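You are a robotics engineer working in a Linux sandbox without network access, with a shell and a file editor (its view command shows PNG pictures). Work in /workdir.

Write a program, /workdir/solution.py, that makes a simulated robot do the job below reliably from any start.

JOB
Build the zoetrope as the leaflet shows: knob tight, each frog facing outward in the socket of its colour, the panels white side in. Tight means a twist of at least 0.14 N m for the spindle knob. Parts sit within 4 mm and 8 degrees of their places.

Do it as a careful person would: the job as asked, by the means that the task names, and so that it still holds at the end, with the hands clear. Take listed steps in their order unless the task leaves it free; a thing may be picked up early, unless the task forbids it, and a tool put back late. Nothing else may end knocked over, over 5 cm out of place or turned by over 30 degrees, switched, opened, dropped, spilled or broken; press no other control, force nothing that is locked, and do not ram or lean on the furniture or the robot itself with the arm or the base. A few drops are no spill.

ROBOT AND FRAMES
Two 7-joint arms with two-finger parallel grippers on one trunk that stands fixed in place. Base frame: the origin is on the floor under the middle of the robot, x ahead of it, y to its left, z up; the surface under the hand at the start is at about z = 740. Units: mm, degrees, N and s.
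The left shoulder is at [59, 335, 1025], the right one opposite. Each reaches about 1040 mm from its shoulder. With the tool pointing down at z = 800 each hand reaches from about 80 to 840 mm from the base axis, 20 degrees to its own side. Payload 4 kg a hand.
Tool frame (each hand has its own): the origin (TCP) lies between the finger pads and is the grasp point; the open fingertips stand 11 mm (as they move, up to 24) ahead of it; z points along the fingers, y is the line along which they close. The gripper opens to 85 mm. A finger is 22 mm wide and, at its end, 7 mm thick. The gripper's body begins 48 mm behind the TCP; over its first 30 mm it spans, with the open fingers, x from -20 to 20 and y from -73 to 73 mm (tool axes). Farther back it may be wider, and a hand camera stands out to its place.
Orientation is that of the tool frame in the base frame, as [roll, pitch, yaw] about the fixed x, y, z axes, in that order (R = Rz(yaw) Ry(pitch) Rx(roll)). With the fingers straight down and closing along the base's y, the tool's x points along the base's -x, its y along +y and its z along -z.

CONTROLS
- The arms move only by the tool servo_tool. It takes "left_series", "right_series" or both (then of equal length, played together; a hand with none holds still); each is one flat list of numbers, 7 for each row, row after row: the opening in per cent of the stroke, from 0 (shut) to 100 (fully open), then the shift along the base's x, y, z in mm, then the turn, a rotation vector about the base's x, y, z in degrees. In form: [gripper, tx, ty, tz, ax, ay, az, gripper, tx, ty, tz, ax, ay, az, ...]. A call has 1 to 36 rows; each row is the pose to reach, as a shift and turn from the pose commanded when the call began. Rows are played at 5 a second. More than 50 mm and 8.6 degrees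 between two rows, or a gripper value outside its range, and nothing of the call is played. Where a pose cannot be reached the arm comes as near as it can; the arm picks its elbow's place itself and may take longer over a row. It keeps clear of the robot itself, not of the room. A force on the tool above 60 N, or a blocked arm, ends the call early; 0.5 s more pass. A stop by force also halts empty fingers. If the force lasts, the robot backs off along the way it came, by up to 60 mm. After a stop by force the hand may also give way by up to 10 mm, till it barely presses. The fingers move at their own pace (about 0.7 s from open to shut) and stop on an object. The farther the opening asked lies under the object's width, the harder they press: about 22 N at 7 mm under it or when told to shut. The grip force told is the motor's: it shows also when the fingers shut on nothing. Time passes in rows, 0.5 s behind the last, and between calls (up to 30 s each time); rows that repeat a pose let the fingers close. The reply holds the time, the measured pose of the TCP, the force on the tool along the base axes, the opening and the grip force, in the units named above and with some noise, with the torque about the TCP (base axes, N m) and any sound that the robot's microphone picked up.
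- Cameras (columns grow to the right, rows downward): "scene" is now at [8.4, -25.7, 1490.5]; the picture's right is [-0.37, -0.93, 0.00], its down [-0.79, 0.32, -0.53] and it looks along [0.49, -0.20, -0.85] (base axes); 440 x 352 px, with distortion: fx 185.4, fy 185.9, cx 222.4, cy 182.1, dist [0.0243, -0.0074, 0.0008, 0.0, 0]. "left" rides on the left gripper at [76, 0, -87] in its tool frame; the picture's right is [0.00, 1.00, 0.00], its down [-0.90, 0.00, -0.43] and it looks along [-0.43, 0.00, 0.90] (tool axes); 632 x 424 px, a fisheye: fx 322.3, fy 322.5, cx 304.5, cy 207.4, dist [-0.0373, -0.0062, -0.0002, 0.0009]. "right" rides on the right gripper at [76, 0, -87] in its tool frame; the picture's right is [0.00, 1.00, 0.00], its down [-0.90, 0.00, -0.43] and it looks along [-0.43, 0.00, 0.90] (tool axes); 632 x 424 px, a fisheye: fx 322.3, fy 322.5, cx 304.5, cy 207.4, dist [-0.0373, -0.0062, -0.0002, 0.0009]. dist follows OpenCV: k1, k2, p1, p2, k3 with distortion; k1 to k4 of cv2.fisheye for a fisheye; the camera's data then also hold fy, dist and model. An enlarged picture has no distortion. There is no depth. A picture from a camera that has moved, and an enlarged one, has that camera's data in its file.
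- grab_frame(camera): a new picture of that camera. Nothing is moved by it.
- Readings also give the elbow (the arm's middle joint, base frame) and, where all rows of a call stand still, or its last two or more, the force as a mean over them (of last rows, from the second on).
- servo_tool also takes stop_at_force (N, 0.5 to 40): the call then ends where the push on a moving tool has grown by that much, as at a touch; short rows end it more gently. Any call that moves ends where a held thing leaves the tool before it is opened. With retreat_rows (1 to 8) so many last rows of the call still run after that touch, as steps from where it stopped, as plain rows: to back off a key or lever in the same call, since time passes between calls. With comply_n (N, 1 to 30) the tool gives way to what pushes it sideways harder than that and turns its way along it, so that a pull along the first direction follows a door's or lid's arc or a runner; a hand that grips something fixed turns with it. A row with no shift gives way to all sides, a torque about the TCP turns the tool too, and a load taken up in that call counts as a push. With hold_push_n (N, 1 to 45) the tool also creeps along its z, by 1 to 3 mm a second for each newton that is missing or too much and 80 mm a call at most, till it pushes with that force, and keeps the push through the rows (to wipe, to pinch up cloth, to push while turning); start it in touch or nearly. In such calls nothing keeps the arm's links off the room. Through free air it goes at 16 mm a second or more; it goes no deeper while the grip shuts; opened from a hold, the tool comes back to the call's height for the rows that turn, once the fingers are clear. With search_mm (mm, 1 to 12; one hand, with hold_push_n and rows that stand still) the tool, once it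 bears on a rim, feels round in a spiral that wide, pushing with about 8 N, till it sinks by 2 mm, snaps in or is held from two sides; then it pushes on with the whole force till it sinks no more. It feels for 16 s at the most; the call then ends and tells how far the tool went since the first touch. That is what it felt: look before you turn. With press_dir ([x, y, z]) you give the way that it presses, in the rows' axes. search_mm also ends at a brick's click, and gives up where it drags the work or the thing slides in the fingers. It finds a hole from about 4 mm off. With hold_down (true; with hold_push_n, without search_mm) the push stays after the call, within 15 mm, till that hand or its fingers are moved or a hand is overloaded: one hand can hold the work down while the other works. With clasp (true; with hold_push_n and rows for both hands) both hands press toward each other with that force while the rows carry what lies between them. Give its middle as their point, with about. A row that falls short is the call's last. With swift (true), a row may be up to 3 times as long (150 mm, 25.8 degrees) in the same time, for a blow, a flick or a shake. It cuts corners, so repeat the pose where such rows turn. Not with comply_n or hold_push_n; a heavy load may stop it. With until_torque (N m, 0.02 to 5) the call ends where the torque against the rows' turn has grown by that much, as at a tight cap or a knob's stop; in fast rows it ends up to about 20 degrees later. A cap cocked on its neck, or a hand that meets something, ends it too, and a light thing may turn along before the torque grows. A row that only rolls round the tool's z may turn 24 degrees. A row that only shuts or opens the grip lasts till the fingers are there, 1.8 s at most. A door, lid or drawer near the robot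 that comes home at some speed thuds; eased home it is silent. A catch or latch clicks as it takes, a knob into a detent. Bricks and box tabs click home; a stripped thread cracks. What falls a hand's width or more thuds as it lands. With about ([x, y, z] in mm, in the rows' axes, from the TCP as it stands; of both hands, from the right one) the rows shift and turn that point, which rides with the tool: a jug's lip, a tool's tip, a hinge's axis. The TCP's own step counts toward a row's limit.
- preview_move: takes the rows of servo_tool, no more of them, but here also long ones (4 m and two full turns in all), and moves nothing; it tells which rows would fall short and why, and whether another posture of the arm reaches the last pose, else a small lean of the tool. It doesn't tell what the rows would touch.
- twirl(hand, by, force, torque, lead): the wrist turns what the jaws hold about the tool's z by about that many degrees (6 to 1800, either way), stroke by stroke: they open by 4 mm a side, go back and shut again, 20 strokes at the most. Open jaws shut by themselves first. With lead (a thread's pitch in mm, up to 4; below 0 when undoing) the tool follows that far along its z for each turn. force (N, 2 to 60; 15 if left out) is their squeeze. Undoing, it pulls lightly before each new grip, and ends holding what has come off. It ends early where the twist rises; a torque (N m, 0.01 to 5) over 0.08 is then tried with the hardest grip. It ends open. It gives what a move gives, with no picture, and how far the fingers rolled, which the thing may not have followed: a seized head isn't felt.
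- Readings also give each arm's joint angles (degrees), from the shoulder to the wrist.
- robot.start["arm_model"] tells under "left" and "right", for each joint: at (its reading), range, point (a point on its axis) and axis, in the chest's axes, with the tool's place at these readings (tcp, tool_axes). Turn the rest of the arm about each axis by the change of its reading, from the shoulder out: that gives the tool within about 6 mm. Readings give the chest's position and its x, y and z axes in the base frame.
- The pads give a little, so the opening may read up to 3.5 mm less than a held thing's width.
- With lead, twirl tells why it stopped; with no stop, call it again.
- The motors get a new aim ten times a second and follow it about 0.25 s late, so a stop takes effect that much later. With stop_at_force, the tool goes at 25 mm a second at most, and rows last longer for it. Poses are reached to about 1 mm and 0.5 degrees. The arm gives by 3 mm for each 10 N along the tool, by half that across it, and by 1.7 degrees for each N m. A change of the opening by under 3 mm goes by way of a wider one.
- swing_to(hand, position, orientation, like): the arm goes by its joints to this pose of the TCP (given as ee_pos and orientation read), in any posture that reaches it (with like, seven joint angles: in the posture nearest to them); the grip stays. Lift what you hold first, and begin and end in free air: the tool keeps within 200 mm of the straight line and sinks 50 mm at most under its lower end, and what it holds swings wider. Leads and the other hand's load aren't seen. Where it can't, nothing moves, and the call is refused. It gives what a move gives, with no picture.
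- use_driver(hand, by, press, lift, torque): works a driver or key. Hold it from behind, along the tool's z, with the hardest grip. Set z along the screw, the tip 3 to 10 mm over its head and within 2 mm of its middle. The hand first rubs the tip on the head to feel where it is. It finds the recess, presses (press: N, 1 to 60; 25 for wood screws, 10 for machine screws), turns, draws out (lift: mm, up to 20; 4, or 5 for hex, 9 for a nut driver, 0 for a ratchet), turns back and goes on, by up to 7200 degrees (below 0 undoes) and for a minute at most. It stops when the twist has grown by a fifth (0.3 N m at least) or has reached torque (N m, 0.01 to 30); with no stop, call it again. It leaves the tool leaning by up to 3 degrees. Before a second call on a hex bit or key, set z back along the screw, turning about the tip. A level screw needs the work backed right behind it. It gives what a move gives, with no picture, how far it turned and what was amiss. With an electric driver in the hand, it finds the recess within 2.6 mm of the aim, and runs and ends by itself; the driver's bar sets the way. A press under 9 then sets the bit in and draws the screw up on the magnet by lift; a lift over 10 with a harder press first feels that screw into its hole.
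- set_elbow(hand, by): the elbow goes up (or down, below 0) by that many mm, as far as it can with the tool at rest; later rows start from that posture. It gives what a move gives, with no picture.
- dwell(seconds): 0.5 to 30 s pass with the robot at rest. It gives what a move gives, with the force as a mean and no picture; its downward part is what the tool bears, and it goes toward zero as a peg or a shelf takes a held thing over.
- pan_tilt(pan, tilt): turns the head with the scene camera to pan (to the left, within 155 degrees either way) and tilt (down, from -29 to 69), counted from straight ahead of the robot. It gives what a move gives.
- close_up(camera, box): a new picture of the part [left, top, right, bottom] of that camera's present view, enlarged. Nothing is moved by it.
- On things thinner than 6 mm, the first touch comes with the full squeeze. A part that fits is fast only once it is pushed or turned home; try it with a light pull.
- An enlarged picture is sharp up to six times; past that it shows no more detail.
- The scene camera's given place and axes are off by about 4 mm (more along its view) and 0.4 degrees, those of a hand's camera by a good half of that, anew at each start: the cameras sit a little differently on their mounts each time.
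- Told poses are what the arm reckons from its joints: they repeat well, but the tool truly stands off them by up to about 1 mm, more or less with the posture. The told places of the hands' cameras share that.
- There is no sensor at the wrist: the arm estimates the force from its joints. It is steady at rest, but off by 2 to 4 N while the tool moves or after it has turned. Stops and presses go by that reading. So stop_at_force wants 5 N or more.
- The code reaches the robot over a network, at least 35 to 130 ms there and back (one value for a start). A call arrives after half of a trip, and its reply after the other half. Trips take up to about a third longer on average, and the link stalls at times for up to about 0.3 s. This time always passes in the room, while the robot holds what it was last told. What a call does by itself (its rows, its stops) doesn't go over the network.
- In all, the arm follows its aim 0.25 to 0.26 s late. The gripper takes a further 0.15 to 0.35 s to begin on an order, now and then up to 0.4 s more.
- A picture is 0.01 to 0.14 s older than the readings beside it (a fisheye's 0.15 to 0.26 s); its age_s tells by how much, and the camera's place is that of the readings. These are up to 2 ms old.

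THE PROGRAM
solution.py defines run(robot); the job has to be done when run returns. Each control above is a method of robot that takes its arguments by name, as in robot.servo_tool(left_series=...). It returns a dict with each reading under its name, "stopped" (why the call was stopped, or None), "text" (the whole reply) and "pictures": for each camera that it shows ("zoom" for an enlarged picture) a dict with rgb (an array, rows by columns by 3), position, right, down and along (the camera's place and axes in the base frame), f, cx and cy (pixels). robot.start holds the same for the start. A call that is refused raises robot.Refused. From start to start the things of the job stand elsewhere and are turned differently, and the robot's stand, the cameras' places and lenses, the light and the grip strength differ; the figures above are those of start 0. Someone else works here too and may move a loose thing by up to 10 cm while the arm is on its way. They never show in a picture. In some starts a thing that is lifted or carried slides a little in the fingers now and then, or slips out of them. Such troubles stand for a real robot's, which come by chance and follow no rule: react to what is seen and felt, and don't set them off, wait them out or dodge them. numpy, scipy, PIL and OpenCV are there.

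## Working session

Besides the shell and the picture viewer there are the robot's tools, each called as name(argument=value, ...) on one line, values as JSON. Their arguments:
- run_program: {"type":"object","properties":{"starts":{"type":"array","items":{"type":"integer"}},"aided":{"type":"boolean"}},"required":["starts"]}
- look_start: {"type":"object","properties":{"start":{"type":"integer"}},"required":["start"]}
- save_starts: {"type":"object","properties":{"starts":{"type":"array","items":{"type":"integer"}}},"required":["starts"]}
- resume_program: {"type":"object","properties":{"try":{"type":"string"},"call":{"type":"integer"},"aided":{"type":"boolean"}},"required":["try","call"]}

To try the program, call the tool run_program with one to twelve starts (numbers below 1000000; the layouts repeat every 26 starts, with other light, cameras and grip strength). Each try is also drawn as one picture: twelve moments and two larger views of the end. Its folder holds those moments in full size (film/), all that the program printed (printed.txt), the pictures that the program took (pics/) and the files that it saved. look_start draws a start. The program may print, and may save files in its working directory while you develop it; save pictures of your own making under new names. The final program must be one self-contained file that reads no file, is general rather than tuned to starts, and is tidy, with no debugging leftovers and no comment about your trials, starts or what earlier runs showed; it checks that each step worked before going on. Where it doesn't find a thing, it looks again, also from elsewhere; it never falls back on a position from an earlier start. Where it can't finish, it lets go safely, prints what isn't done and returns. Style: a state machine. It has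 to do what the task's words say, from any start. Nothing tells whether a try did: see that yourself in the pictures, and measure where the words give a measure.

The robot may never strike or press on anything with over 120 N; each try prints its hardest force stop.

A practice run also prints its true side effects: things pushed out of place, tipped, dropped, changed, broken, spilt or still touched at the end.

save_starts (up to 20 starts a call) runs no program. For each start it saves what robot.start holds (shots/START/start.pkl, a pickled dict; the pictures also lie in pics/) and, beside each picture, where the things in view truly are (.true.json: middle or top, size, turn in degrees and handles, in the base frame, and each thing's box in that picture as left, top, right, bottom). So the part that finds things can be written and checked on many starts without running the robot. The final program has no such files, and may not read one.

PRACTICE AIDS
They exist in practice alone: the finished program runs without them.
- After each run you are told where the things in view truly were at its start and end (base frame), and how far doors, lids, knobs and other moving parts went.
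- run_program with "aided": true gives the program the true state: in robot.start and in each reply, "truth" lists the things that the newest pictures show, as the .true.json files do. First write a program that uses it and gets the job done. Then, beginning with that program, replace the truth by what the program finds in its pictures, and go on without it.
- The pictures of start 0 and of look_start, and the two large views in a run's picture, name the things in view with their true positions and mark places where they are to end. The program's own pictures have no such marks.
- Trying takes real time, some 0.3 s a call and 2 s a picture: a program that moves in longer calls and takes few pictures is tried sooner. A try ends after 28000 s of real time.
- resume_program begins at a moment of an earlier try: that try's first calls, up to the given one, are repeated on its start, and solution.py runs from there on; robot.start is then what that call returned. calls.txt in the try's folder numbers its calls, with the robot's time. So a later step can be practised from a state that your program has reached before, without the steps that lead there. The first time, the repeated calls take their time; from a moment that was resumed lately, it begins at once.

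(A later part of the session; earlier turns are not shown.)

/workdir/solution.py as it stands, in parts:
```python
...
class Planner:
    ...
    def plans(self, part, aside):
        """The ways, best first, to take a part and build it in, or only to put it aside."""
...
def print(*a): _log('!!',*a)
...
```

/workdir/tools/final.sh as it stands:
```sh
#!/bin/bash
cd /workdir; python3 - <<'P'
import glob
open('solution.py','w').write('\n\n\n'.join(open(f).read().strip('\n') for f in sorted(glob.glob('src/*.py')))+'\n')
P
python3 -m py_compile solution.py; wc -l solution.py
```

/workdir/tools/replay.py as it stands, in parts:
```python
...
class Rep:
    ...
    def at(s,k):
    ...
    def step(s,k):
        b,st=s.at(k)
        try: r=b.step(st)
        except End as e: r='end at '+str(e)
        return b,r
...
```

```bash
cd /workdir; sed -n 1,50p runs/032_start142/trace.txt | cut -c1-250
```

```text
  #1 pic left
  #2 pic right
  #3 pic scene
== 0 PLAN panel 1 left t0 w3 [527.4 29.2 776.0] y101.6 t90.0 m0.65 
== 1 DRAG panel 1 left t0 w4 [527.4 29.2 776.0] y101.6 t90.0 m0.65 
  #5 t1438.3 servo l [587.7,85.9,833.8] [148.6,-26.3,-50.5] F[0.5,7.1,2.5] T0.28 w12.8 q[-23,74,-69,74,29,59,28]  
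  #6 t1440.1 servo l [588.0,86.3,834.2] [148.7,-26.3,-50.9] F[0.8,7.1,1.9] T0.15 w27.9 q[-23,74,-69,74,29,59,28]  
  #7 t1442.9 servo l [581.7,60.9,800.8] [148.6,-26.3,-50.9] F[-0.1,1.4,0.0] T0.13 w27.9 q[-20,76,-67,75,30,54,28] {'stop_at_force': 8} 
  #8 t1447.0 servo l [578.8,53.0,789.0] [149.1,-26.0,-51.6] F[0.8,4.2,2.0] T-0.2 w27.9 q[-19,77,-66,75,30,53,28] {'stop_at_force': 6} 
!! drag: the fingers did not come to rest on the panel 1
== 2 RECOVER panel 1 left t1447.0 w15 [527.4 29.2 776.0] y101.6 t90.0 m0.65 
  #9 t1449.0 servo l [586.0,80.5,826.2] [149.1,-26.2,-51.6] F[0.2,-1.4,-0.1] T-0.09 w27.9 q[-22,75,-69,74,29,58,28]  
  #10 t1450.0 servo l [587.8,84.0,827.8] [149.2,-26.2,-51.6] F[1.9,-2.2,0.6] T-0.32 w27.9 q[-22,74,-69,74,29,59,28]  
== 3 CHOOSE panel 1 left t1450.0 w18 [527.4 29.2 776.0] y101.6 t90.0 m0.65 
== 4 LOCATE panel 1 left t1450.0 w18 [527.4 29.2 776.0] y101.6 t90.0 m0.65 
  #12 t1452.9 servo l [601.4,155.7,900.8] [-179.8,-14.9,-81.4] F[-0.3,-2.0,-2.2] T0.11 w27.9 q[-21,56,-67,79,43,65,36]  
  #13 pic left
  #14 t1454.4 servo l [518.4,144.1,899.5] [-179.8,-14.9,-81.8] F[-1.0,-4.5,-0.2] T0.24 w27.9 q[-25,50,-70,96,42,57,28]  
  #15 pic left
  #16 pic left
    refit m0.51 d[-0.6 -3.6 -0.2] r[ 0.   0.  -2.2] tip [-0.6 -3.6 -0.2]
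    refit m0.53 d[0.6 3.6 0.2] r[ 0.  -0.  -1.4] tip [0.6 3.6 0.2]
    refit m0.35 d[0.2 1.3 0. ] r[-0.  -0.  -0.8] tip [0.2 1.3 0. ]
    platter [578.3 -79.3 771.8] y-79.5 t0.0 d [-7.2  6.9  0.2] -2.4
    refit m0.65 d[-2.5  0.   0. ] r[0.1 0.1 5. ] tip [-2.3 -0.1  0. ]
!! locate: the panel 1 is not where it was
== 5 RECOVER panel 1 left t1454.4 w34 [502.9 62.9 749.1] y-96.2 t85.0 m0.86 
  #17 t1467.2 servo l [515.7,156.5,948.0] [179.7,-14.8,-81.7] F[1.3,-2.6,-3.4] T-0.01 w27.9 q[-28,47,-73,92,38,64,31]  
== 6 CHOOSE panel 1 left t1467.2 w40 [502.9 62.9 749.1] y-96.2 t85.0 m0.86 
== 7 INSPECT  left t1467.2 w40  
  #18 t1472.2 servo l [270.7,550.0,1109.9] [180.0,-0.3,45.2] F[-0.9,-3.2,-2.7] T0.18 w27.9 q[-130,5,-89,94,5,85,-4]  
  #19 t1476.8 swing l [270.1,549.8,1110.1] [179.9,0.0,44.8] F[-0.1,-0.9,-4.2] T0.29 w27.9 q[-74,0,-27,95,0,85,2]  
  #21 t1481.0 servo r [495.1,-54.8,994.3] [-180.0,0.0,-45.0] F[-0.7,1.2,-0.3] T-0.28 w0.0 q[10,35,-40,74,22,77,-94]  
  #22 pic right
  #23 t1482.5 servo r [553.9,4.0,995.4] [-180.0,0.1,-44.9] F[0.5,1.2,0.6] T-0.18 w0.0 q[19,46,-36,52,25,87,-92]  
  #24 pic right
    refit m0.55 d[ 2.6  0.8 -0.7] r[-0.  -0.  -0.4] tip [ 2.6  0.8 -0.7]
    refit m0.72 d[ 1.1 -3.2  0.7] r[ 0.  -0.  -0.9] tip [ 1.1 -3.2  0.7]
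    refit m0.74 d[0.5 0.4 0.7] r[ 0.  -0.   1.1] tip [0.5 0.4 0.7]
    refit m0.00 d[0. 0. 0.] r[0. 0. 0.] tip [0. 0. 0.]
    refit m0.00 d[0. 0. 0.] r[0. 0. 0.] tip [0. 0. 0.]
    refit m0.90 d[-0.1  0.1 -1.1] r[ 0.1  0.3 -0. ] tip [ 0.1  0.1 -1.1]
    refit m0.98 d[-0.5 -0.1 -1.3] r[ 0.2 -0.4 -0.2] tip [-0.8 -0.2 -1.3]
    refit m0.00 d[ 0. -0.  0.] r[0. 0. 0.] tip [0. 0. 0.]
    refit m0.00 d[ 0. -0.  0.] r[0. 0. 0.] tip [0. 0. 0.]
    refit m0.99 d[-0.1 -0.1 -0.6] r[ 0.  1. -0.] tip [ 1.1 -0.2 -0.6]
    refit m0.98 d[-3.5 -0.4 -0.6] r[-0.  3. -0.] tip [-0.5 -0.4 -0.6]
    refit m1.05 d[ 0.7  0.1 -1.1] r[ 0.   1.6 -0.2] tip [ 2.   0.1 -1.1]
    refit m0.99 d[ 0.2  0.  -0.7] r[-0.1  0.9 -0.4] tip [ 0.8  0.  -0.7]
    refit m0.17 d[ 0.1 -0.1  0.1] r[ 1.1  0.2 -0.3] tip [ 0.4 -1.9  0.1]
```

View /workdir/runs/032_start142/film.png

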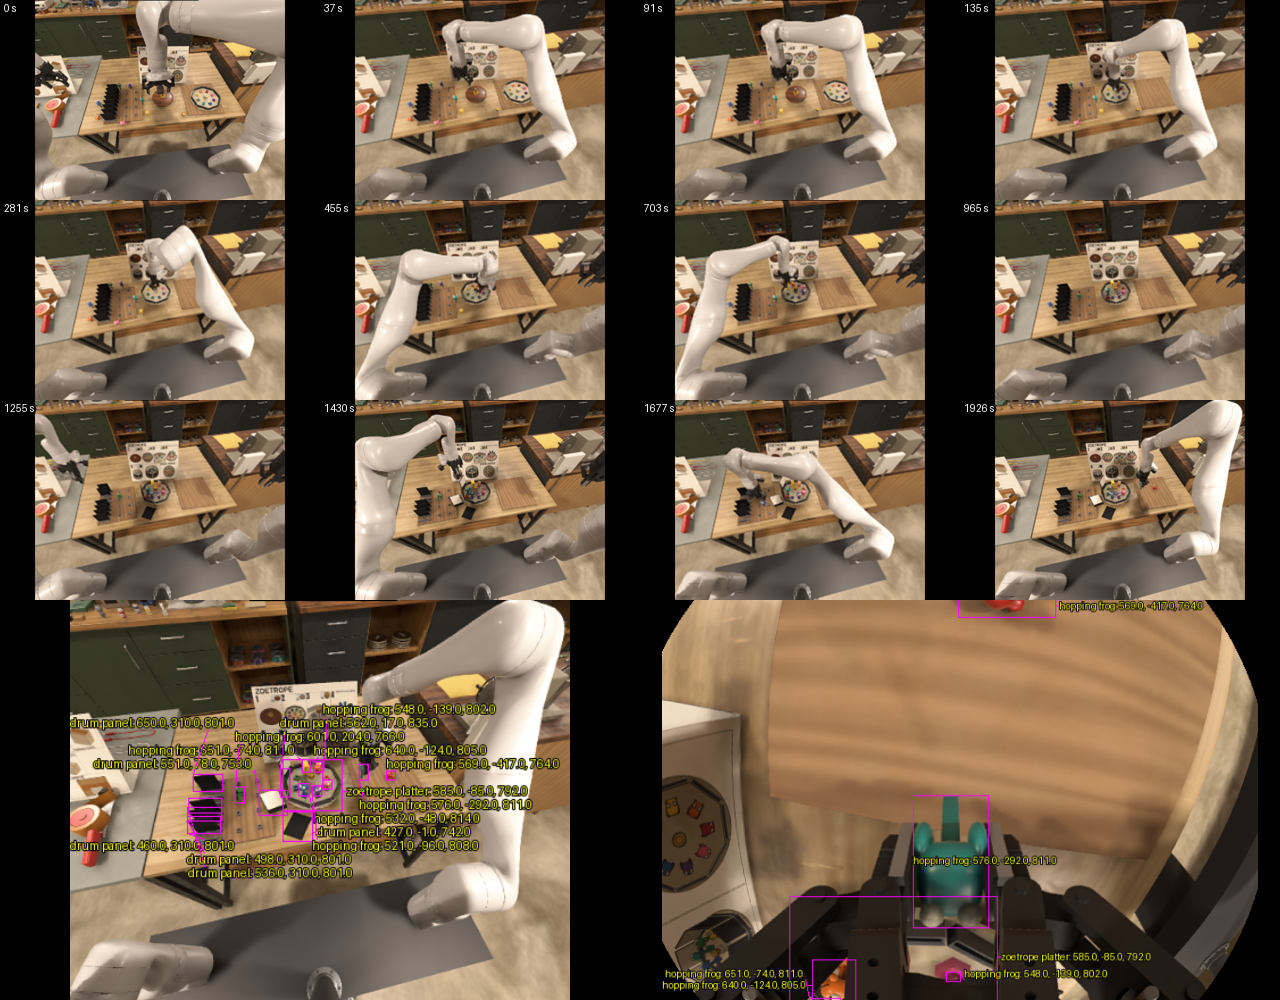

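```bash
cd /workdir; grep -E '^(==|!!)' runs/032_start142/trace.txt | sed -n 9,80p | cut -c1-140
```

```text
== 6 CHOOSE panel 1 left t1467.2 w40 [502.9 62.9 749.1] y-96.2 t85.0 m0.86 
== 7 INSPECT  left t1467.2 w40  
== 8 CHOOSE  right t1482.5 w74  
== 9 LOCATE red frog right t1482.5 w74 [596.9 -150.2 778.5] y-79.9 t0.0 m0.95 
!! locate: the red frog is not where it was
== 10 RECOVER red frog right t1512.1 w101 [527.3 6.5 801.0] y-144.7 t110.9 m0.60 
== 11 CHOOSE red frog right t1522.7 w106 [527.3 6.5 801.0] y-144.7 t110.9 m0.60 
== 12 LOCATE green frog right t1522.7 w117 [623.1 -31.1 778.5] y55.1 t0.0 m0.97 
!! locate: the green frog is not where it was
== 13 RECOVER green frog right t1539.2 w138 [565.2 199.7 772.4] y97.0 t98.5 m0.97 
== 14 CHOOSE green frog right t1551.2 w143 [565.2 199.7 772.4] y97.0 t98.5 m0.97 
== 15 LOCATE blue frog right t1551.2 w156 [531.4 -48.0 779.1] y145.1 t3.0 m0.95 
== 16 CHOOSE blue frog right t1570.2 w175 [530.3 -47.7 778.0] y145.1 t3.5 m0.95 
== 17 LOCATE red frog right t1570.2 w189 [526.2 7.8 794.5] y-147.7 t106.4 m0.96 
== 18 PLAN red frog right t1594.3 w214 [527.3 7.9 799.7] y-147.4 t107.6 m0.92 
== 19 MAKE_ROOM red frog right t1594.3 w227 [527.3 7.9 799.7] y-147.4 t107.6 m0.92 
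== 20 PLAN blue frog right t1594.3 w248 [531.2 -47.3 778.0] y145.1 t0.0 m0.95 
== 21 PICK blue frog right t1594.3 w248 [531.2 -47.3 778.0] y145.1 t0.0 m0.95 c38.1 stNone spin0.0
== 22 SET_ASIDE blue frog right t1641.0 w273 [533.2 -49.4 778.0] y145.1 t0.1 m0.95 
== 23 CHOOSE blue frog right t1662.2 w293 [516.3 169.0 751.6] y145.0 t0.1 m0.95 
== 24 LOCATE red frog right t1662.2 w305 [527.3 7.9 799.7] y-147.4 t107.6 m0.92 
== 25 PLAN red frog right t1680.5 w328 [526.7 7.8 799.7] y-147.0 t107.8 m0.97 
== 26 MAKE_ROOM red frog right t1680.5 w340 [526.7 7.8 799.7] y-147.0 t107.8 m0.97 
== 27 PLAN teal frog right t1680.5 w351 [573.5 -20.3 778.0] y100.3 t0.0 m0.93 
== 28 PICK teal frog right t1680.5 w351 [573.5 -20.3 778.0] y100.3 t0.0 m0.93 c30.0 stNone spin0.0
== 29 SET_ASIDE teal frog right t1726.8 w373 [573.4 -20.3 778.0] y99.8 t0.0 m0.93 
== 30 CHOOSE teal frog right t1744.8 w385 [576.4 -291.5 751.3] y99.7 t0.3 m0.93 
== 31 LOCATE red frog right t1744.8 w398 [526.7 7.8 799.7] y-147.0 t107.8 m0.97 
== 32 PLAN red frog right t1764.7 w421 [526.3 7.7 799.5] y-146.7 t106.6 m0.97 
== 33 PICK red frog right t1764.7 w431 [526.3 7.7 799.5] y-146.7 t106.6 m0.97 c67.8 stNone spin0.0
== 34 SET_ASIDE red frog right t1805.8 w451 [527.2 7.8 799.4] y-147.2 t106.5 m0.97 
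== 35 CHOOSE red frog right t1831.7 w468 [553.3 -423.0 772.2] y-56.9 t106.4 m0.97 
== 36 LOCATE blue frog right t1831.7 w470 [514.6 170.0 751.0] y145.3 t0.0 m0.92 
== 37 PLAN blue frog right t1848.0 w482 [515.6 169.1 751.0] y145.2 t0.0 m0.95 
== 38 PICK blue frog right t1848.0 w483 [515.6 169.1 751.0] y145.2 t0.0 m0.95 c4.7 st5 spin0.0
== 39 CARRY blue frog right t1868.4 w494 [514.9 169.1 751.0] y145.0 t0.0 m0.95 
== 40 INSERT blue frog right t1885.8 w517 [530.6 -47.4 803.2] y145.6 t0.2 m0.95 c1.8 st5 spin0.0
== 41 RELEASE blue frog right t1891.8 w525 [531.0 -47.4 778.2] y145.6 t0.3 m0.95 
== 42 CHOOSE blue frog right t1898.3 w534 [531.1 -47.6 778.1] y145.1 t0.0 m0.95 
== 43 LOCATE teal frog right t1898.3 w536 [576.4 -291.5 751.3] y99.7 t0.3 m0.93 
== 44 PLAN teal frog right t1907.9 w544 [575.9 -291.9 751.0] y100.1 t0.0 m0.87 
== 45 PICK teal frog right t1907.9 w544 [575.9 -291.9 751.0] y100.1 t0.0 m0.87 c3.9 st4 spin0.0
```

```bash
cd /workdir; tools/final.sh; awk 'length>120{print FILENAME": "FNR": "length}' solution.py; cp -r src backup/src_033; cp solution.py backup/solution_033.py; md5sum solution.py; grep -n -E '_log|_TMAX|pickle|truth' solution.py; cd tools; cat > /tmp/e.py <<'E'
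from replay import *; import lib; from lib import _pp,_U; lib._log=lambda *a:None
R=Rep(30,139)
b,st=R.at(209); b.part.fumbles=tuple(p.grasp for p in b.planner.plans(b.part,False)[:2]); print(b.step(st))
b,st=R.at(163); b.part.fumbles=tuple(p.grasp for p in b.planner.plans(b.part,False)[:2]); print(b.step(st))
b,st=R.at(209); print(b.step(st))
E
PYTHONPATH=$PYTHONPATH:. python3 /tmp/e.py
```

```text
2908 solution.py
599649f4d1e5f0176cf5d10434a327fd  solution.py
State.DRAG
State.PICK
State.PICK
```

run_program(starts=[150,151,152,153,154,155,156,157,158,159,160,161])

```text
start 150: the program ran to its end; ended at 3594 s after 1962 calls; force stops 0; side effects: zoetrope leaflet is still touched; picture: runs/033_start150/film.png
truly, at the start (base frame, mm): zoetrope foot middle [428.0, -110.0, 781.0], turned -113.0 degrees; zoetrope platter middle [375.0, -506.0, 771.0], turned -162.0 degrees; hopping frog middle [211.0, 313.0, 761.0], turned -15.0 degrees; drum panel middle [251.0, 297.0, 801.0], turned -89.0 degrees; hopping frog middle [221.0, -62.0, 767.0], turned -74.0 degrees; drum panel middle [289.0, 298.0, 801.0], turned -89.0 degrees; hopping frog middle [386.0, 94.0, 784.0], turned -128.0 degrees; drum panel middle [327.0, 298.0, 801.0], turned -89.0 degrees; hopping frog middle [258.0, 3.0, 777.0], turned 146.0 degrees; drum panel middle [365.0, 299.0, 801.0], turned -89.0 degrees; hopping frog middle [601.0, 299.0, 779.0], turned 27.0 degrees; drum panel middle [403.0, 299.0, 801.0], turned -89.0 degrees; hopping frog middle [436.0, 176.0, 787.0], turned -14.0 degrees; drum panel middle [441.0, 300.0, 801.0], turned -89.0 degrees; hopping frog middle [249.0, 177.0, 781.0], turned 71.0 degrees; drum panel middle [479.0, 300.0, 801.0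], turned -89.0 degrees
truly, at the end (base frame, mm): zoetrope foot middle [429.0, -111.0, 781.0], turned -113.0 degrees; zoetrope platter middle [429.0, -111.0, 792.0], turned -70.0 degrees; hopping frog middle [367.0, -133.0, 799.0], turned -70.0 degrees; drum panel middle [525.0, -155.0, 828.0], turned 65.0 degrees; hopping frog middle [401.0, -171.0, 805.0], turned -25.0 degrees; drum panel middle [465.0, -209.0, 828.0], turned 20.0 degrees; hopping frog middle [452.0, -173.0, 811.0], turned 20.0 degrees; drum panel middle [333.0, -66.0, 828.0], turned -115.0 degrees; hopping frog middle [489.0, -139.0, 815.0], turned 65.0 degrees; drum panel middle [393.0, -11.0, 828.0], turned -160.0 degrees; hopping frog middle [491.0, -88.0, 817.0], turned 110.0 degrees; drum panel middle [473.0, -14.0, 828.0], turned 155.0 degrees; hopping frog middle [456.0, -51.0, 814.0], turned 155.0 degrees; drum panel middle [384.0, -207.0, 828.0], turned -25.0 degrees; hopping frog middle [407.0, -50.0, 808.0], turned -160.0 degrees; drum panel middle [329.0, -147.0, 828.0], turned -70.0 degrees
 not seen on the spindle
inspect: the platter was not seen on the spindle
carry: the platter was not seen on the spindle
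carry: the platter was not seen on the spindle
carry: the platter was not seen on the spindle
carry: the platter was not seen on the spindle
set_aside: the right arm fell short by 6 mm and 1 degrees
carry: the right arm fell short by 19 mm and 2 degrees
carry: the right arm stopped in row 5 (right hand): the arm was blocked (hand on something outside); the commanded pose is now the measured one
carry: the right arm stopped in row 3 (right hand): the arm was blocked (hand on something outside); the commanded pose is now the measured one
locate: the platter was not seen on the spindle
locate: the platter was not seen on the spindle
locate: the platter was not seen on the spindle
locate: the platter was not seen on the spindle
locate: the platter was not seen on the spindle
locate: the platter was not seen on the spindle
locate: the platter was not seen on the spindle
locate: the platter was not seen on the spindle
locate: the orange frog is not where it was
locate: the red frog is not where it was
locate: the orange frog is not where it was
locate: the red frog is not where it was
locate: the red frog is not where it was
locate: the red frog is not where it was
locate: the red frog is not where it was
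search: the red frog is nowhere to be seen
pick: the panel 1 is not where it was
locate: the panel 1 is not where it was
locate: the panel 1 is not where it was
locate: the panel 5 is not where it was
locate: the panel 6 is not where it was
locate: the panel 7 is not where it was
locate: the panel 8 is not where it was
locate: the panel 8 is not where it was
locate: the panel 4 is not where it was
locate: the panel 4 is not where it was
locate: the panel 2 is not where it was
insert: the panel 6 ended 23 mm above its seat
insert: the panel 6 ended 25 mm above its seat
locate: the panel 6 is not where it was
insert: the panel 6 ended 22 mm above its seat
insert: the panel 6 ended 22 mm above its seat
insert: the panel 6 ended 22 mm above its seat
locate: the right arm fell short by 14 mm and 1 degrees
locate: the right arm fell short by 3 mm and 1 degrees
pick: the fingers shut to 0 mm, which is not the panel 3
locate: the panel 3 is not where it was
locate: the panel 3 is not where it was
release: the panel 3 is not seen in its seat
locate: the panel 5 is not where it was
locate: the panel 1 is not where it was
Not done: red frog, pink frog.

start 151: the program ran to its end; ended at 1160 s after 629 calls; force stops 0; side effects: none; picture: runs/033_start151/film.png
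truly, at the start (base frame, mm): zoetrope foot middle [445.0, -146.0, 781.0], turned 163.0 degrees; zoetrope platter middle [373.0, -499.0, 771.0], turned -157.0 degrees; hopping frog middle [225.0, 53.0, 761.0], turned 54.0 degrees; drum panel middle [272.0, 260.0, 801.0], turned -90.0 degrees; hopping frog middle [520.0, 5.0, 767.0], turned 101.0 degrees; drum panel middle [310.0, 260.0, 801.0], turned -90.0 degrees; hopping frog middle [618.0, 292.0, 773.0], turned -17.0 degrees; drum panel middle [348.0, 260.0, 801.0], turned -90.0 degrees; hopping frog middle [259.0, 177.0, 788.0], turned -104.0 degrees; drum panel middle [386.0, 260.0, 801.0], turned -90.0 degrees; hopping frog middle [294.0, -177.0, 779.0], turned -38.0 degrees; drum panel middle [424.0, 260.0, 801.0], turned -90.0 degrees; hopping frog middle [287.0, 13.0, 776.0], turned -117.0 degrees; drum panel middle [462.0, 260.0, 801.0], turned -90.0 degrees; hopping frog middle [433.0, 12.0, 770.0], turned 131.0 degrees; drum panel middle [500.0, 260.0, 801.0], turned -90.0 degrees
truly, at the end (base frame, mm): zoetrope foot middle [445.0, -146.0, 781.0], turned 163.0 degrees; zoetrope platter middle [445.0, -146.0, 792.0], turned -159.0 degrees; hopping frog middle [421.0, -85.0, 799.0], turned -159.0 degrees; drum panel middle [346.0, -185.0, 828.0], turned -69.0 degrees; hopping frog middle [384.0, -120.0, 805.0], turned -113.0 degrees; drum panel middle [348.0, -104.0, 828.0], turned -114.0 degrees; hopping frog middle [383.0, -170.0, 811.0], turned -69.0 degrees; drum panel middle [406.0, -48.0, 828.0], turned -159.0 degrees; hopping frog middle [418.0, -207.0, 815.0], turned -23.0 degrees; drum panel middle [483.0, -244.0, 828.0], turned 21.0 degrees; hopping frog middle [469.0, -208.0, 817.0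], turned 21.0 degrees; drum panel middle [543.0, -189.0, 828.0], turned 66.0 degrees; hopping frog middle [505.0, -173.0, 814.0], turned 66.0 degrees; drum panel middle [402.0, -243.0, 828.0], turned -24.0 degrees; hopping frog middle [505.0, -123.0, 808.0], turned 111.0 degrees; drum panel middle [543.0, -108.0, 828.0], turned 111.0 degrees
The zoetrope is built.

start 152: the program ran to its end; ended at 2084 s after 1091 calls; force stops 0; side effects: none; picture: runs/033_start152/film.png
truly, at the start (base frame, mm): zoetrope foot middle [553.0, -114.0, 781.0], turned -88.0 degrees; zoetrope platter middle [427.0, -450.0, 771.0], turned 115.0 degrees; hopping frog middle [341.0, 145.0, 761.0], turned -40.0 degrees; drum panel middle [372.0, 310.0, 801.0], turned -90.0 degrees; hopping frog middle [652.0, 28.0, 767.0], turned -167.0 degrees; drum panel middle [410.0, 310.0, 801.0], turned -90.0 degrees; hopping frog middle [727.0, 201.0, 773.0], turned 105.0 degrees; drum panel middle [448.0, 310.0, 801.0], turned -90.0 degrees; hopping frog middle [594.0, 100.0, 788.0], turned -35.0 degrees; drum panel middle [486.0, 310.0, 801.0], turned -90.0 degrees; hopping frog middle [403.0, 43.0, 779.0], turned -89.0 degrees; drum panel middle [524.0, 310.0, 801.0], turned -90.0 degrees; hopping frog middle [723.0, 337.0, 776.0], turned 91.0 degrees; drum panel middle [562.0, 310.0, 801.0], turned -90.0 degrees; hopping frog middle [327.0, 328.0, 770.0], turned -62.0 degrees; drum panel middle [600.0, 310.0, 801.0], turned -90.0 degrees
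truly, at the end (base frame, mm): zoetrope foot middle [553.0, -114.0, 781.0], turned -88.0 degrees; zoetrope platter middle [553.0, -114.0, 792.0], turned 116.0 degrees; hopping frog middle [612.0, -85.0, 799.0], turned 116.0 degrees; drum panel middle [653.0, -149.0, 828.0], turned 70.0 degrees; hopping frog middle [575.0, -51.0, 805.0], turned 161.0 degrees; drum panel middle [599.0, -209.0, 828.0], turned 26.0 degrees; hopping frog middle [524.0, -54.0, 811.0], turned -154.0 degrees; drum panel middle [648.0, -68.0, 828.0], turned 116.0 degrees; hopping frog middle [491.0, -92.0, 815.0], turned -109.0 degrees; drum panel middle [518.0, -214.0, 828.0], turned -19.0 degrees; hopping frog middle [493.0, -142.0, 817.0], turned -65.0 degrees; drum panel middle [507.0, -18.0, 828.0], turned -154.0 degrees; hopping frog middle [531.0, -175.0, 814.0], turned -19.0 degrees; drum panel middle [453.0, -78.0, 828.0], turned -109.0 degrees; hopping frog middle [581.0, -172.0, 808.0], turned 26.0 degrees; drum panel middle [457.0, -159.0, 828.0], turned -64.0 degrees
carry: the right arm stopped in row 7 (right hand): the held thing left the tool; the commanded pose is now the measured one
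release: the panel 7 is not seen in its seat
carry: the left arm stopped in row 10 (left hand): the held thing left the tool; the commanded pose is now the measured one
pick: the fingers shut to 69 mm, which is not the panel 4
offer: the panel 4 was not made out in the hand
locate: the panel 4 is not where it was
locate: the panel 4 is not where it was
release: the panel 1 is not seen in its seat
The zoetrope is built.

start 153: the program ran to its end; ended at 1277 s after 714 calls; force stops 0; side effects: none; picture: runs/033_start153/film.png
truly, at the start (base frame, mm): zoetrope foot middle [402.0, -151.0, 781.0], turned -1.0 degrees; zoetrope platter middle [437.0, -527.0, 771.0], turned -88.0 degrees; hopping frog middle [416.0, -5.0, 761.0], turned 175.0 degrees; drum panel middle [276.0, 275.0, 801.0], turned -90.0 degrees; hopping frog middle [255.0, 83.0, 778.0], turned 69.0 degrees; drum panel middle [314.0, 275.0, 801.0], turned -90.0 degrees; hopping frog middle [374.0, -57.0, 758.0], turned -105.0 degrees; drum panel middle [352.0, 275.0, 801.0], turned -90.0 degrees; hopping frog middle [612.0, 293.0, 777.0], turned -175.0 degrees; drum panel middle [390.0, 275.0, 801.0], turned -90.0 degrees; hopping frog middle [277.0, -130.0, 779.0], turned 70.0 degrees; drum panel middle [428.0, 275.0, 801.0], turned -90.0 degrees; hopping frog middle [616.0, 164.0, 776.0], turned -148.0 degrees; drum panel middle [466.0, 275.0, 801.0], turned -90.0 degrees; hopping frog middle [413.0, 348.0, 770.0], turned 151.0 degrees; drum panel middle [504.0, 275.0, 801.0], turned -90.0 degrees
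truly, at the end (base frame, mm): zoetrope foot middle [402.0, -151.0, 781.0], turned -1.0 degrees; zoetrope platter middle [402.0, -150.0, 792.0], turned -82.0 degrees; hopping frog middle [337.0, -159.0, 799.0], turned -82.0 degrees; drum panel middle [338.0, -235.0, 828.0], turned -37.0 degrees; hopping frog middle [362.0, -203.0, 805.0], turned -38.0 degrees; drum panel middle [297.0, -165.0, 828.0], turned -82.0 degrees; hopping frog middle [411.0, -216.0, 811.0], turned 8.0 degrees; drum panel middle [416.0, -255.0, 828.0], turned 8.0 degrees; hopping frog middle [455.0, -190.0, 815.0], turned 52.0 degrees; drum panel middle [486.0, -214.0, 828.0], turned 53.0 degrees; hopping frog middle [467.0, -141.0, 817.0], turned 98.0 degrees; drum panel middle [507.0, -136.0, 828.0], turned 98.0 degrees; hopping frog middle [441.0, -98.0, 814.0], turned 143.0 degrees; drum panel middle [466.0, -66.0, 828.0], turned 143.0 degrees; hopping frog middle [393.0, -86.0, 808.0], turned -172.0 degrees; drum panel middle [317.0, -86.0, 828.0], turned -127.0 degrees
The zoetrope is built.

start 154: the program ran to its end; ended at 1751 s after 914 calls; force stops 0; side effects: none; picture: runs/033_start154/film.png
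truly, at the start (base frame, mm): zoetrope foot middle [515.0, -255.0, 781.0], turned -94.0 degrees; zoetrope platter middle [395.0, -567.0, 771.0], turned 120.0 degrees; hopping frog middle [548.0, -88.0, 761.0], turned -2.0 degrees; drum panel middle [322.0, 160.0, 801.0], turned -90.0 degrees; hopping frog middle [330.0, -223.0, 756.0], turned -169.0 degrees; drum panel middle [360.0, 160.0, 801.0], turned -90.0 degrees; hopping frog middle [661.0, 125.0, 773.0], turned -54.0 degrees; drum panel middle [398.0, 160.0, 801.0], turned -90.0 degrees; hopping frog middle [348.0, -301.0, 758.0], turned 0.0 degrees; drum panel middle [436.0, 160.0, 801.0], turned -90.0 degrees; hopping frog middle [327.0, -348.0, 752.0], turned -169.0 degrees; drum panel middle [474.0, 160.0, 801.0], turned -90.0 degrees; hopping frog middle [317.0, 256.0, 776.0], turned -98.0 degrees; drum panel middle [512.0, 160.0, 801.0], turned -90.0 degrees; hopping frog middle [334.0, -183.0, 753.0], turned 144.0 degrees; drum panel middle [550.0, 160.0, 801.0], turned -90.0 degrees
truly, at the end (base frame, mm): zoetrope foot middle [514.0, -255.0, 781.0], turned -94.0 degrees; zoetrope platter middle [514.0, -254.0, 792.0], turned 54.0 degrees; hopping frog middle [567.0, -294.0, 799.0], turned 54.0 degrees; drum panel middle [429.0, -191.0, 828.0], turned -126.0 degrees; hopping frog middle [580.0, -244.0, 805.0], turned 99.0 degrees; drum panel middle [498.0, -150.0, 828.0], turned -171.0 degrees; hopping frog middle [554.0, -201.0, 811.0], turned 144.0 degrees; drum panel middle [577.0, -169.0, 828.0], turned 144.0 degrees; hopping frog middle [505.0, -189.0, 815.0], turned -171.0 degrees; drum panel middle [619.0, -238.0, 828.0], turned 99.0 degrees; hopping frog middle [461.0, -215.0,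 817.0], turned -126.0 degrees; drum panel middle [600.0, -317.0, 828.0], turned 54.0 degrees; hopping frog middle [450.0, -264.0, 814.0], turned -81.0 degrees; drum panel middle [410.0, -270.0, 828.0], turned -81.0 degrees; hopping frog middle [476.0, -307.0, 808.0], turned -36.0 degrees; drum panel middle [451.0, -340.0, 828.0], turned -36.0 degrees
carry: the platter's place is not clear
locate: the green frog is not where it was
pick: the green frog is not where it was
locate: the blue frog is not where it was
carry: the right arm stopped in row 14 (right hand): the held thing left the tool; the commanded pose is now the measured one
The zoetrope is built.

start 155: the program ran to its end; ended at 1269 s after 661 calls; force stops 0; side effects: none; picture: runs/033_start155/film.png
truly, at the start (base frame, mm): zoetrope foot middle [438.0, -50.0, 781.0], turned 8.0 degrees; zoetrope platter middle [554.0, -458.0, 771.0], turned -4.0 degrees; hopping frog middle [521.0, 141.0, 772.0], turned -13.0 degrees; drum panel middle [372.0, 360.0, 801.0], turned -90.0 degrees; hopping frog middle [379.0, 440.0, 767.0], turned -6.0 degrees; drum panel middle [410.0, 360.0, 801.0], turned -90.0 degrees; hopping frog middle [330.0, 120.0, 773.0], turned 25.0 degrees; drum panel middle [448.0, 360.0, 801.0], turned -90.0 degrees; hopping frog middle [690.0, 280.0, 777.0], turned 75.0 degrees; drum panel middle [486.0, 360.0, 801.0], turned -90.0 degrees; hopping frog middle [629.0, -67.0, 779.0], turned 31.0 degrees; drum panel middle [524.0, 360.0, 801.0], turned -90.0 degrees; hopping frog middle [525.0, 221.0, 787.0], turned 25.0 degrees; drum panel middle [562.0, 360.0, 801.0], turned -90.0 degrees; hopping frog middle [583.0, 102.0, 770.0], turned -137.0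 degrees; drum panel middle [600.0, 360.0, 801.0], turned -90.0 degrees
truly, at the end (base frame, mm): zoetrope foot middle [438.0, -50.0, 781.0], turned 8.0 degrees; zoetrope platter middle [438.0, -50.0, 792.0], turned 58.0 degrees; hopping frog middle [493.0, -85.0, 799.0], turned 59.0 degrees; drum panel middle [527.0, -106.0, 828.0], turned 58.0 degrees; hopping frog middle [503.0, -35.0, 805.0], turned 102.0 degrees; drum panel middle [381.0, -139.0, 828.0], turned -32.0 degrees; hopping frog middle [473.0, 7.0, 811.0], turned 148.0 degrees; drum panel middle [334.0, -73.0, 828.0], turned -77.0 degrees; hopping frog middle [423.0, 15.0, 815.0], turned -169.0 degrees; drum panel middle [461.0, -153.0, 828.0], turned 13.0 degrees; hopping frog middle [382.0, -14.0, 817.0], turned -122.0 degrees; drum panel middle [348.0, 7.0, 828.0], turned -122.0 degrees; hopping frog middle [374.0, -64.0, 814.0], turned -78.0 degrees; drum panel middle [415.0, 54.0, 828.0], turned -167.0 degrees; hopping frog middle [403.0, -105.0, 808.0], turned -32.0 degrees; drum panel middle [495.0, 40.0, 828.0], turned 148.0 degrees
release: the panel 2 is not seen in its seat
The zoetrope is built.

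start 156: the program ran to its end; ended at 1503 s after 819 calls; force stops 0; side effects: none; picture: runs/033_start156/film.png
truly, at the start (base frame, mm): zoetrope foot middle [458.0, -252.0, 781.0], turned 45.0 degrees; zoetrope platter middle [600.0, -624.0, 771.0], turned -88.0 degrees; hopping frog middle [621.0, -84.0, 761.0], turned -121.0 degrees; drum panel middle [372.0, 160.0, 801.0], turned -90.0 degrees; hopping frog middle [725.0, 40.0, 767.0], turned 9.0 degrees; drum panel middle [410.0, 160.0, 801.0], turned -90.0 degrees; hopping frog middle [586.0, 240.0, 773.0], turned 55.0 degrees; drum panel middle [448.0, 160.0, 801.0], turned -90.0 degrees; hopping frog middle [607.0, 8.0, 788.0], turned -109.0 degrees; drum panel middle [486.0, 160.0, 801.0], turned -90.0 degrees; hopping frog middle [387.0, -92.0, 779.0], turned 103.0 degrees; drum panel middle [524.0, 160.0, 801.0], turned -90.0 degrees; hopping frog middle [468.0, 254.0, 776.0], turned -22.0 degrees; drum panel middle [562.0, 160.0, 801.0], turned -90.0 degrees; hopping frog middle [674.0, 119.0, 770.0], turned -30.0 degrees; drum panel middle [600.0, 160.0, 801.0], turned -90.0 degrees
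truly, at the end (base frame, mm): zoetrope foot middle [458.0, -253.0, 781.0], turned 45.0 degrees; zoetrope platter middle [458.0, -253.0, 792.0], turned 169.0 degrees; hopping frog middle [471.0, -188.0, 799.0], turned 169.0 degrees; drum panel middle [517.0, -341.0, 828.0], turned 34.0 degrees; hopping frog middle [421.0, -197.0, 805.0], turned -146.0 degrees; drum panel middle [438.0, -357.0, 828.0], turned -11.0 degrees; hopping frog middle [393.0, -240.0, 811.0], turned -101.0 degrees; drum panel middle [370.0, -312.0, 828.0], turned -56.0 degrees; hopping frog middle [403.0, -290.0, 815.0], turned -56.0 degrees; drum panel middle [478.0, -149.0, 828.0], turned 169.0 degrees; hopping frog middle [445.0, -318.0, 817.0], turned -11.0 degrees; drum panel middle [562.0, -273.0, 828.0], turned 79.0 degrees; hopping frog middle [495.0, -307.0, 814.0], turned 34.0 degrees; drum panel middle [547.0, -193.0, 828.0], turned 124.0 degrees; hopping frog middle [522.0, -265.0, 808.0], turned 80.0 degrees; drum panel middle [354.0, -232.0, 828.0], turned -101.0 degrees
carry: the left arm stopped in row 29 (left hand): the held thing left the tool; the commanded pose is now the measured one
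carry: the right arm stopped in row 21 (right hand): the held thing left the tool; the commanded pose is now the measured one
The zoetrope is built.

start 157: the program ran to its end; ended at 1361 s after 741 calls; force stops 0; side effects: none; picture: runs/033_start157/film.png
truly, at the start (base frame, mm): zoetrope foot middle [573.0, -94.0, 781.0], turned 103.0 degrees; zoetrope platter middle [581.0, -414.0, 771.0], turned -92.0 degrees; hopping frog middle [649.0, 67.0, 761.0], turned -148.0 degrees; drum panel middle [422.0, 310.0, 801.0], turned -90.0 degrees; hopping frog middle [415.0, -53.0, 767.0], turned -16.0 degrees; drum panel middle [460.0, 310.0, 801.0], turned -90.0 degrees; hopping frog middle [717.0, 166.0, 773.0], turned -94.0 degrees; drum panel middle [498.0, 310.0, 801.0], turned -90.0 degrees; hopping frog middle [413.0, 181.0, 788.0], turned 71.0 degrees; drum panel middle [536.0, 310.0, 801.0], turned -90.0 degrees; hopping frog middle [552.0, 62.0, 754.0], turned -105.0 degrees; drum panel middle [574.0, 310.0, 801.0], turned -90.0 degrees; hopping frog middle [722.0, 348.0, 776.0], turned 94.0 degrees; drum panel middle [612.0, 310.0, 801.0], turned -90.0 degrees; hopping frog middle [494.0, 194.0, 781.0], turned -90.0 degrees; drum panel middle [650.0, 310.0, 801.0], turned -90.0 degrees
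truly, at the end (base frame, mm): zoetrope foot middle [573.0, -94.0, 781.0], turned 103.0 degrees; zoetrope platter middle [573.0, -94.0, 792.0], turned 161.0 degrees; hopping frog middle [594.0, -32.0, 799.0], turned 161.0 degrees; drum panel middle [526.0, 1.0, 828.0], turned -153.0 degrees; hopping frog middle [544.0, -35.0, 805.0], turned -154.0 degrees; drum panel middle [540.0, -195.0, 828.0], turned -19.0 degrees; hopping frog middle [510.0, -73.0, 811.0], turned -108.0 degrees; drum panel middle [478.0, -141.0, 828.0], turned -64.0 degrees; hopping frog middle [514.0, -124.0, 815.0], turned -64.0 degrees; drum panel middle [473.0, -60.0, 828.0], turned -109.0 degrees; hopping frog middle [553.0, -157.0, 817.0], turned -18.0 degrees; drum panel middle [621.0, -189.0, 828.0], turned 26.0 degrees; hopping frog middle [603.0, -153.0, 814.0], turned 25.0 degrees; drum panel middle [668.0, -47.0, 828.0], turned 116.0 degrees; hopping frog middle [635.0, -115.0, 808.0], turned 72.0 degrees; drum panel middle [674.0, -128.0, 828.0], turned 72.0 degrees
The zoetrope is built.

start 158: the program ran to its end; ended at 1344 s after 741 calls; force stops 0; side effects: none; picture: runs/033_start158/film.png
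truly, at the start (base frame, mm): zoetrope foot middle [436.0, -139.0, 781.0], turned -178.0 degrees; zoetrope platter middle [462.0, -534.0, 771.0], turned -1.0 degrees; hopping frog middle [531.0, 8.0, 761.0], turned 48.0 degrees; drum panel middle [272.0, 260.0, 801.0], turned -90.0 degrees; hopping frog middle [227.0, 127.0, 767.0], turned 59.0 degrees; drum panel middle [310.0, 260.0, 801.0], turned -90.0 degrees; hopping frog middle [634.0, 198.0, 773.0], turned -116.0 degrees; drum panel middle [348.0, 260.0, 801.0], turned -90.0 degrees; hopping frog middle [412.0, 46.0, 788.0], turned -138.0 degrees; drum panel middle [386.0, 260.0, 801.0], turned -90.0 degrees; hopping frog middle [380.0, 354.0, 779.0], turned 1.0 degrees; drum panel middle [424.0, 260.0, 801.0], turned -90.0 degrees; hopping frog middle [390.0, 176.0, 787.0], turned -86.0 degrees; drum panel middle [462.0, 260.0, 801.0], turned -90.0 degrees; hopping frog middle [546.0, 90.0, 781.0], turned -147.0 degrees; drum panel middle [500.0, 260.0, 801.0], turned -90.0 degrees
truly, at the end (base frame, mm): zoetrope foot middle [435.0, -139.0, 781.0], turned -179.0 degrees; zoetrope platter middle [435.0, -139.0, 792.0], turned 50.0 degrees; hopping frog middle [486.0, -181.0, 799.0], turned 50.0 degrees; drum panel middle [541.0, -129.0, 828.0], turned 95.0 degrees; hopping frog middle [502.0, -133.0, 805.0], turned 95.0 degrees; drum panel middle [426.0, -33.0, 828.0], turned -175.0 degrees; hopping frog middle [478.0, -88.0, 811.0], turned 140.0 degrees; drum panel middle [517.0, -207.0, 828.0], turned 50.0 degrees; hopping frog middle [430.0, -73.0, 815.0], turned -175.0 degrees; drum panel middle [445.0, -245.0, 828.0], turned 5.0 degrees; hopping frog middle [385.0, -97.0, 817.0], turned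 -130.0 degrees; drum panel middle [367.0, -220.0, 828.0], turned -40.0 degrees; hopping frog middle [370.0, -145.0, 814.0], turned -85.0 degrees; drum panel middle [330.0, -148.0, 828.0], turned -85.0 degrees; hopping frog middle [394.0, -189.0, 808.0], turned -40.0 degrees; drum panel middle [354.0, -71.0, 828.0], turned -130.0 degrees
carry: the right arm stopped in row 24 (right hand): the held thing left the tool; the commanded pose is now the measured one
The zoetrope is built.

start 159: the program ran to its end; ended at 1566 s after 820 calls; force stops 0; side effects: none; picture: runs/033_start159/film.png
truly, at the start (base frame, mm): zoetrope foot middle [578.0, -166.0, 781.0], turned 17.0 degrees; zoetrope platter middle [629.0, -551.0, 771.0], turned -99.0 degrees; hopping frog middle [540.0, -5.0, 761.0], turned -4.0 degrees; drum panel middle [422.0, 260.0, 801.0], turned -90.0 degrees; hopping frog middle [736.0, 326.0, 767.0], turned 162.0 degrees; drum panel middle [460.0, 260.0, 801.0], turned -90.0 degrees; hopping frog middle [496.0, 334.0, 773.0], turned 120.0 degrees; drum panel middle [498.0, 260.0, 801.0], turned -90.0 degrees; hopping frog middle [622.0, 132.0, 788.0], turned 80.0 degrees; drum panel middle [536.0, 260.0, 801.0], turned -90.0 degrees; hopping frog middle [727.0, 220.0, 779.0], turned 122.0 degrees; drum panel middle [574.0, 260.0, 801.0], turned -90.0 degrees; hopping frog middle [369.0, 212.0, 776.0], turned -121.0 degrees; drum panel middle [612.0, 260.0, 801.0], turned -90.0 degrees; hopping frog middle [495.0, 67.0, 781.0], turned -153.0 degrees; drum panel middle [650.0, 260.0, 801.0], turned -90.0 degrees
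truly, at the end (base frame, mm): zoetrope foot middle [578.0, -167.0, 781.0], turned 17.0 degrees; zoetrope platter middle [578.0, -167.0, 792.0], turned -42.0 degrees; hopping frog middle [534.0, -215.0, 799.0], turned -42.0 degrees; drum panel middle [500.0, -95.0, 828.0], turned -132.0 degrees; hopping frog middle [581.0, -233.0, 805.0], turned 2.0 degrees; drum panel middle [583.0, -273.0, 828.0], turned 3.0 degrees; hopping frog middle [627.0, -212.0, 811.0], turned 48.0 degrees; drum panel middle [573.0, -61.0, 828.0], turned -177.0 degrees; hopping frog middle [644.0, -164.0, 815.0], turned 92.0 degrees; drum panel middle [649.0, -88.0, 828.0], turned 138.0 degrees; hopping frog middle [622.0, -118.0, 817.0], turned 137.0 degrees; drum panel middle [472.0, -171.0, 828.0], turned -87.0 degrees; hopping frog middle [575.0, -102.0, 814.0], turned -178.0 degrees; drum panel middle [684.0, -162.0, 828.0], turned 93.0 degrees; hopping frog middle [530.0, -123.0, 808.0], turned -132.0 degrees; drum panel middle [507.0, -245.0, 828.0], turned -43.0 degrees
pick: the red frog is not where it was
locate: the red frog is not where it was
locate: the blue frog is not where it was
pick: the left arm fell short by 8 mm and 1 degrees
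pick: the panel 5 is not where it was
pick: the panel 4 is not where it was
pick: the panel 1 is not where it was
The zoetrope is built.

start 160: the program ran to its end; ended at 1410 s after 769 calls; force stops 0; side effects: none; picture: runs/033_start160/film.png
truly, at the start (base frame, mm): zoetrope foot middle [576.0, -28.0, 781.0], turned 98.0 degrees; zoetrope platter middle [592.0, -386.0, 771.0], turned 87.0 degrees; hopping frog middle [783.0, 363.0, 761.0], turned 27.0 degrees; drum panel middle [422.0, 360.0, 801.0], turned -90.0 degrees; hopping frog middle [571.0, 458.0, 767.0], turned -65.0 degrees; drum panel middle [460.0, 360.0, 801.0], turned -90.0 degrees; hopping frog middle [427.0, 5.0, 773.0], turned -10.0 degrees; drum panel middle [498.0, 360.0, 801.0], turned -90.0 degrees; hopping frog middle [561.0, 275.0, 788.0], turned 177.0 degrees; drum panel middle [536.0, 360.0, 801.0], turned -90.0 degrees; hopping frog middle [426.0, -133.0, 779.0], turned 131.0 degrees; drum panel middle [574.0, 360.0, 801.0], turned -90.0 degrees; hopping frog middle [385.0, 333.0, 776.0], turned 79.0 degrees; drum panel middle [612.0, 360.0, 801.0], turned -90.0 degrees; hopping frog middle [369.0, 124.0, 770.0], turned -161.0 degrees; drum panel middle [650.0, 360.0, 801.0], turned -90.0 degrees
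truly, at the end (base frame, mm): zoetrope foot middle [541.0, -85.0, 781.0], turned 98.0 degrees; zoetrope platter middle [541.0, -85.0, 792.0], turned -1.0 degrees; hopping frog middle [540.0, -151.0, 799.0], turned -1.0 degrees; drum panel middle [465.0, -158.0, 828.0], turned -46.0 degrees; hopping frog middle [587.0, -132.0, 805.0], turned 44.0 degrees; drum panel middle [539.0, -191.0, 828.0], turned -1.0 degrees; hopping frog middle [607.0, -86.0, 811.0], turned 89.0 degrees; drum panel middle [435.0, -83.0, 828.0], turned -91.0 degrees; hopping frog middle [588.0, -38.0, 815.0], turned 134.0 degrees; drum panel middle [615.0, -161.0, 828.0], turned 44.0 degrees; hopping frog middle [542.0, -19.0, 817.0], turned 179.0 degrees; drum panel middle [647.0, -86.0, 828.0], turned 89.0 degrees; hopping frog middle [495.0, -38.0, 814.0], turned -136.0 degrees; drum panel middle [467.0, -8.0, 828.0], turned -136.0 degrees; hopping frog middle [476.0, -84.0, 808.0], turned -91.0 degrees; drum panel middle [542.0, 21.0, 828.0], turned 179.0 degrees
The zoetrope is built.

start 161: the program ran to its end; ended at 1394 s after 727 calls; force stops 0; side effects: none; picture: runs/033_start161/film.png
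truly, at the start (base frame, mm): zoetrope foot middle [506.0, -233.0, 781.0], turned -85.0 degrees; zoetrope platter middle [554.0, -658.0, 771.0], turned -20.0 degrees; hopping frog middle [548.0, -120.0, 757.0], turned -64.0 degrees; drum panel middle [322.0, 160.0, 801.0], turned -90.0 degrees; hopping frog middle [394.0, 238.0, 767.0], turned 40.0 degrees; drum panel middle [360.0, 160.0, 801.0], turned -90.0 degrees; hopping frog middle [646.0, 19.0, 773.0], turned -76.0 degrees; drum panel middle [398.0, 160.0, 801.0], turned -90.0 degrees; hopping frog middle [276.0, -179.0, 777.0], turned -72.0 degrees; drum panel middle [436.0, 160.0, 801.0], turned -90.0 degrees; hopping frog middle [285.0, 64.0, 779.0], turned -85.0 degrees; drum panel middle [474.0, 160.0, 801.0], turned -90.0 degrees; hopping frog middle [306.0, 251.0, 776.0], turned 111.0 degrees; drum panel middle [512.0, 160.0, 801.0], turned -90.0 degrees; hopping frog middle [356.0, -344.0, 770.0], turned 120.0 degrees; drum panel middle [550.0, 160.0, 801.0], turned -90.0 degrees
truly, at the end (base frame, mm): zoetrope foot middle [505.0, -233.0, 781.0], turned -85.0 degrees; zoetrope platter middle [505.0, -233.0, 792.0], turned -97.0 degrees; hopping frog middle [440.0, -225.0, 799.0], turned -97.0 degrees; drum panel middle [610.0, -246.0, 828.0], turned 83.0 degrees; hopping frog middle [453.0, -274.0, 805.0], turned -52.0 degrees; drum panel middle [570.0, -317.0, 828.0], turned 38.0 degrees; hopping frog middle [497.0, -299.0, 811.0], turned -7.0 degrees; drum panel middle [492.0, -338.0, 828.0], turned -7.0 degrees; hopping frog middle [546.0, -285.0, 815.0], turned 38.0 degrees; drum panel middle [422.0, -298.0, 828.0], turned -52.0 degrees; hopping frog middle [571.0, -241.0, 817.0],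 turned 83.0 degrees; drum panel middle [400.0, -220.0, 828.0], turned -97.0 degrees; hopping frog middle [557.0, -193.0, 814.0], turned 128.0 degrees; drum panel middle [589.0, -168.0, 828.0], turned 128.0 degrees; hopping frog middle [513.0, -169.0, 808.0], turned 173.0 degrees; drum panel middle [441.0, -151.0, 828.0], turned -142.0 degrees
locate: the green frog is not where it was
The zoetrope is built.
```

```bash
cd /workdir; cat runs/033_start150/printed.txt | head -40; ls runs/033_start150 runs/033_start150/film; head -3 runs/033_start150/calls.txt | cut -c1-300; cat tools/shw.py
```

```text
pick: the fingers shut to 25 mm, which is not the pink frog
make_room: there is no way to take the red frog
locate: the pink frog is not where it was
carry: the platter was not seen on the spindle
inspect: the platter was not seen on the spindle
carry: the platter was not seen on the spindle
carry: the platter was not seen on the spindle
carry: the platter was not seen on the spindle
carry: the platter was not seen on the spindle
set_aside: the right arm fell short by 6 mm and 1 degrees
carry: the right arm fell short by 19 mm and 2 degrees
carry: the right arm stopped in row 5 (right hand): the arm was blocked (hand on something outside); the commanded pose is now the measured one
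carry: the right arm stopped in row 3 (right hand): the arm was blocked (hand on something outside); the commanded pose is now the measured one
locate: the platter was not seen on the spindle
locate: the platter was not seen on the spindle
locate: the platter was not seen on the spindle
locate: the platter was not seen on the spindle
locate: the platter was not seen on the spindle
locate: the platter was not seen on the spindle
locate: the platter was not seen on the spindle
locate: the platter was not seen on the spindle
locate: the orange frog is not where it was
locate: the red frog is not where it was
locate: the orange frog is not where it was
locate: the red frog is not where it was
locate: the red frog is not where it was
locate: the red frog is not where it was
locate: the red frog is not where it was
search: the red frog is nowhere to be seen
pick: the panel 1 is not where it was
locate: the panel 1 is not where it was
locate: the panel 1 is not where it was
locate: the panel 5 is not where it was
locate: the panel 6 is not where it was
locate: the panel 7 is not where it was
locate: the panel 8 is not where it was
locate: the panel 8 is not where it was
locate: the panel 4 is not where it was
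locate: the panel 4 is not where it was
locate: the panel 2 is not where it was
runs/033_start150:
calls.txt
film
film.png
pics
printed.txt
solution.py

runs/033_start150/film:
00_0s.png
01_75s.png
02_136s.png
03_384s.png
04_592s.png
05_911s.png
06_1245s.png
07_1614s.png
08_1986s.png
09_2448s.png
10_3009s.png
11_3594s.png
1 0.1 s grab_frame
2 6.5 s servo_tool
3 9.7 s servo_tool
"""shw.py RUN START N... : sheet of raw zoom pictures"""
from lib import *
d='/workdir/runs/%03d_start%d/pics/'%(int(sys.argv[1]),int(sys.argv[2]))
ims=[np.array(Image.open(d+'%03d_zoom.png'%int(n)).convert('RGB')) for n in sys.argv[3:]]
sheet('a',ims,int(os.environ.get('C',4)),float(os.environ.get('S',.6)),sys.argv[3:])
```

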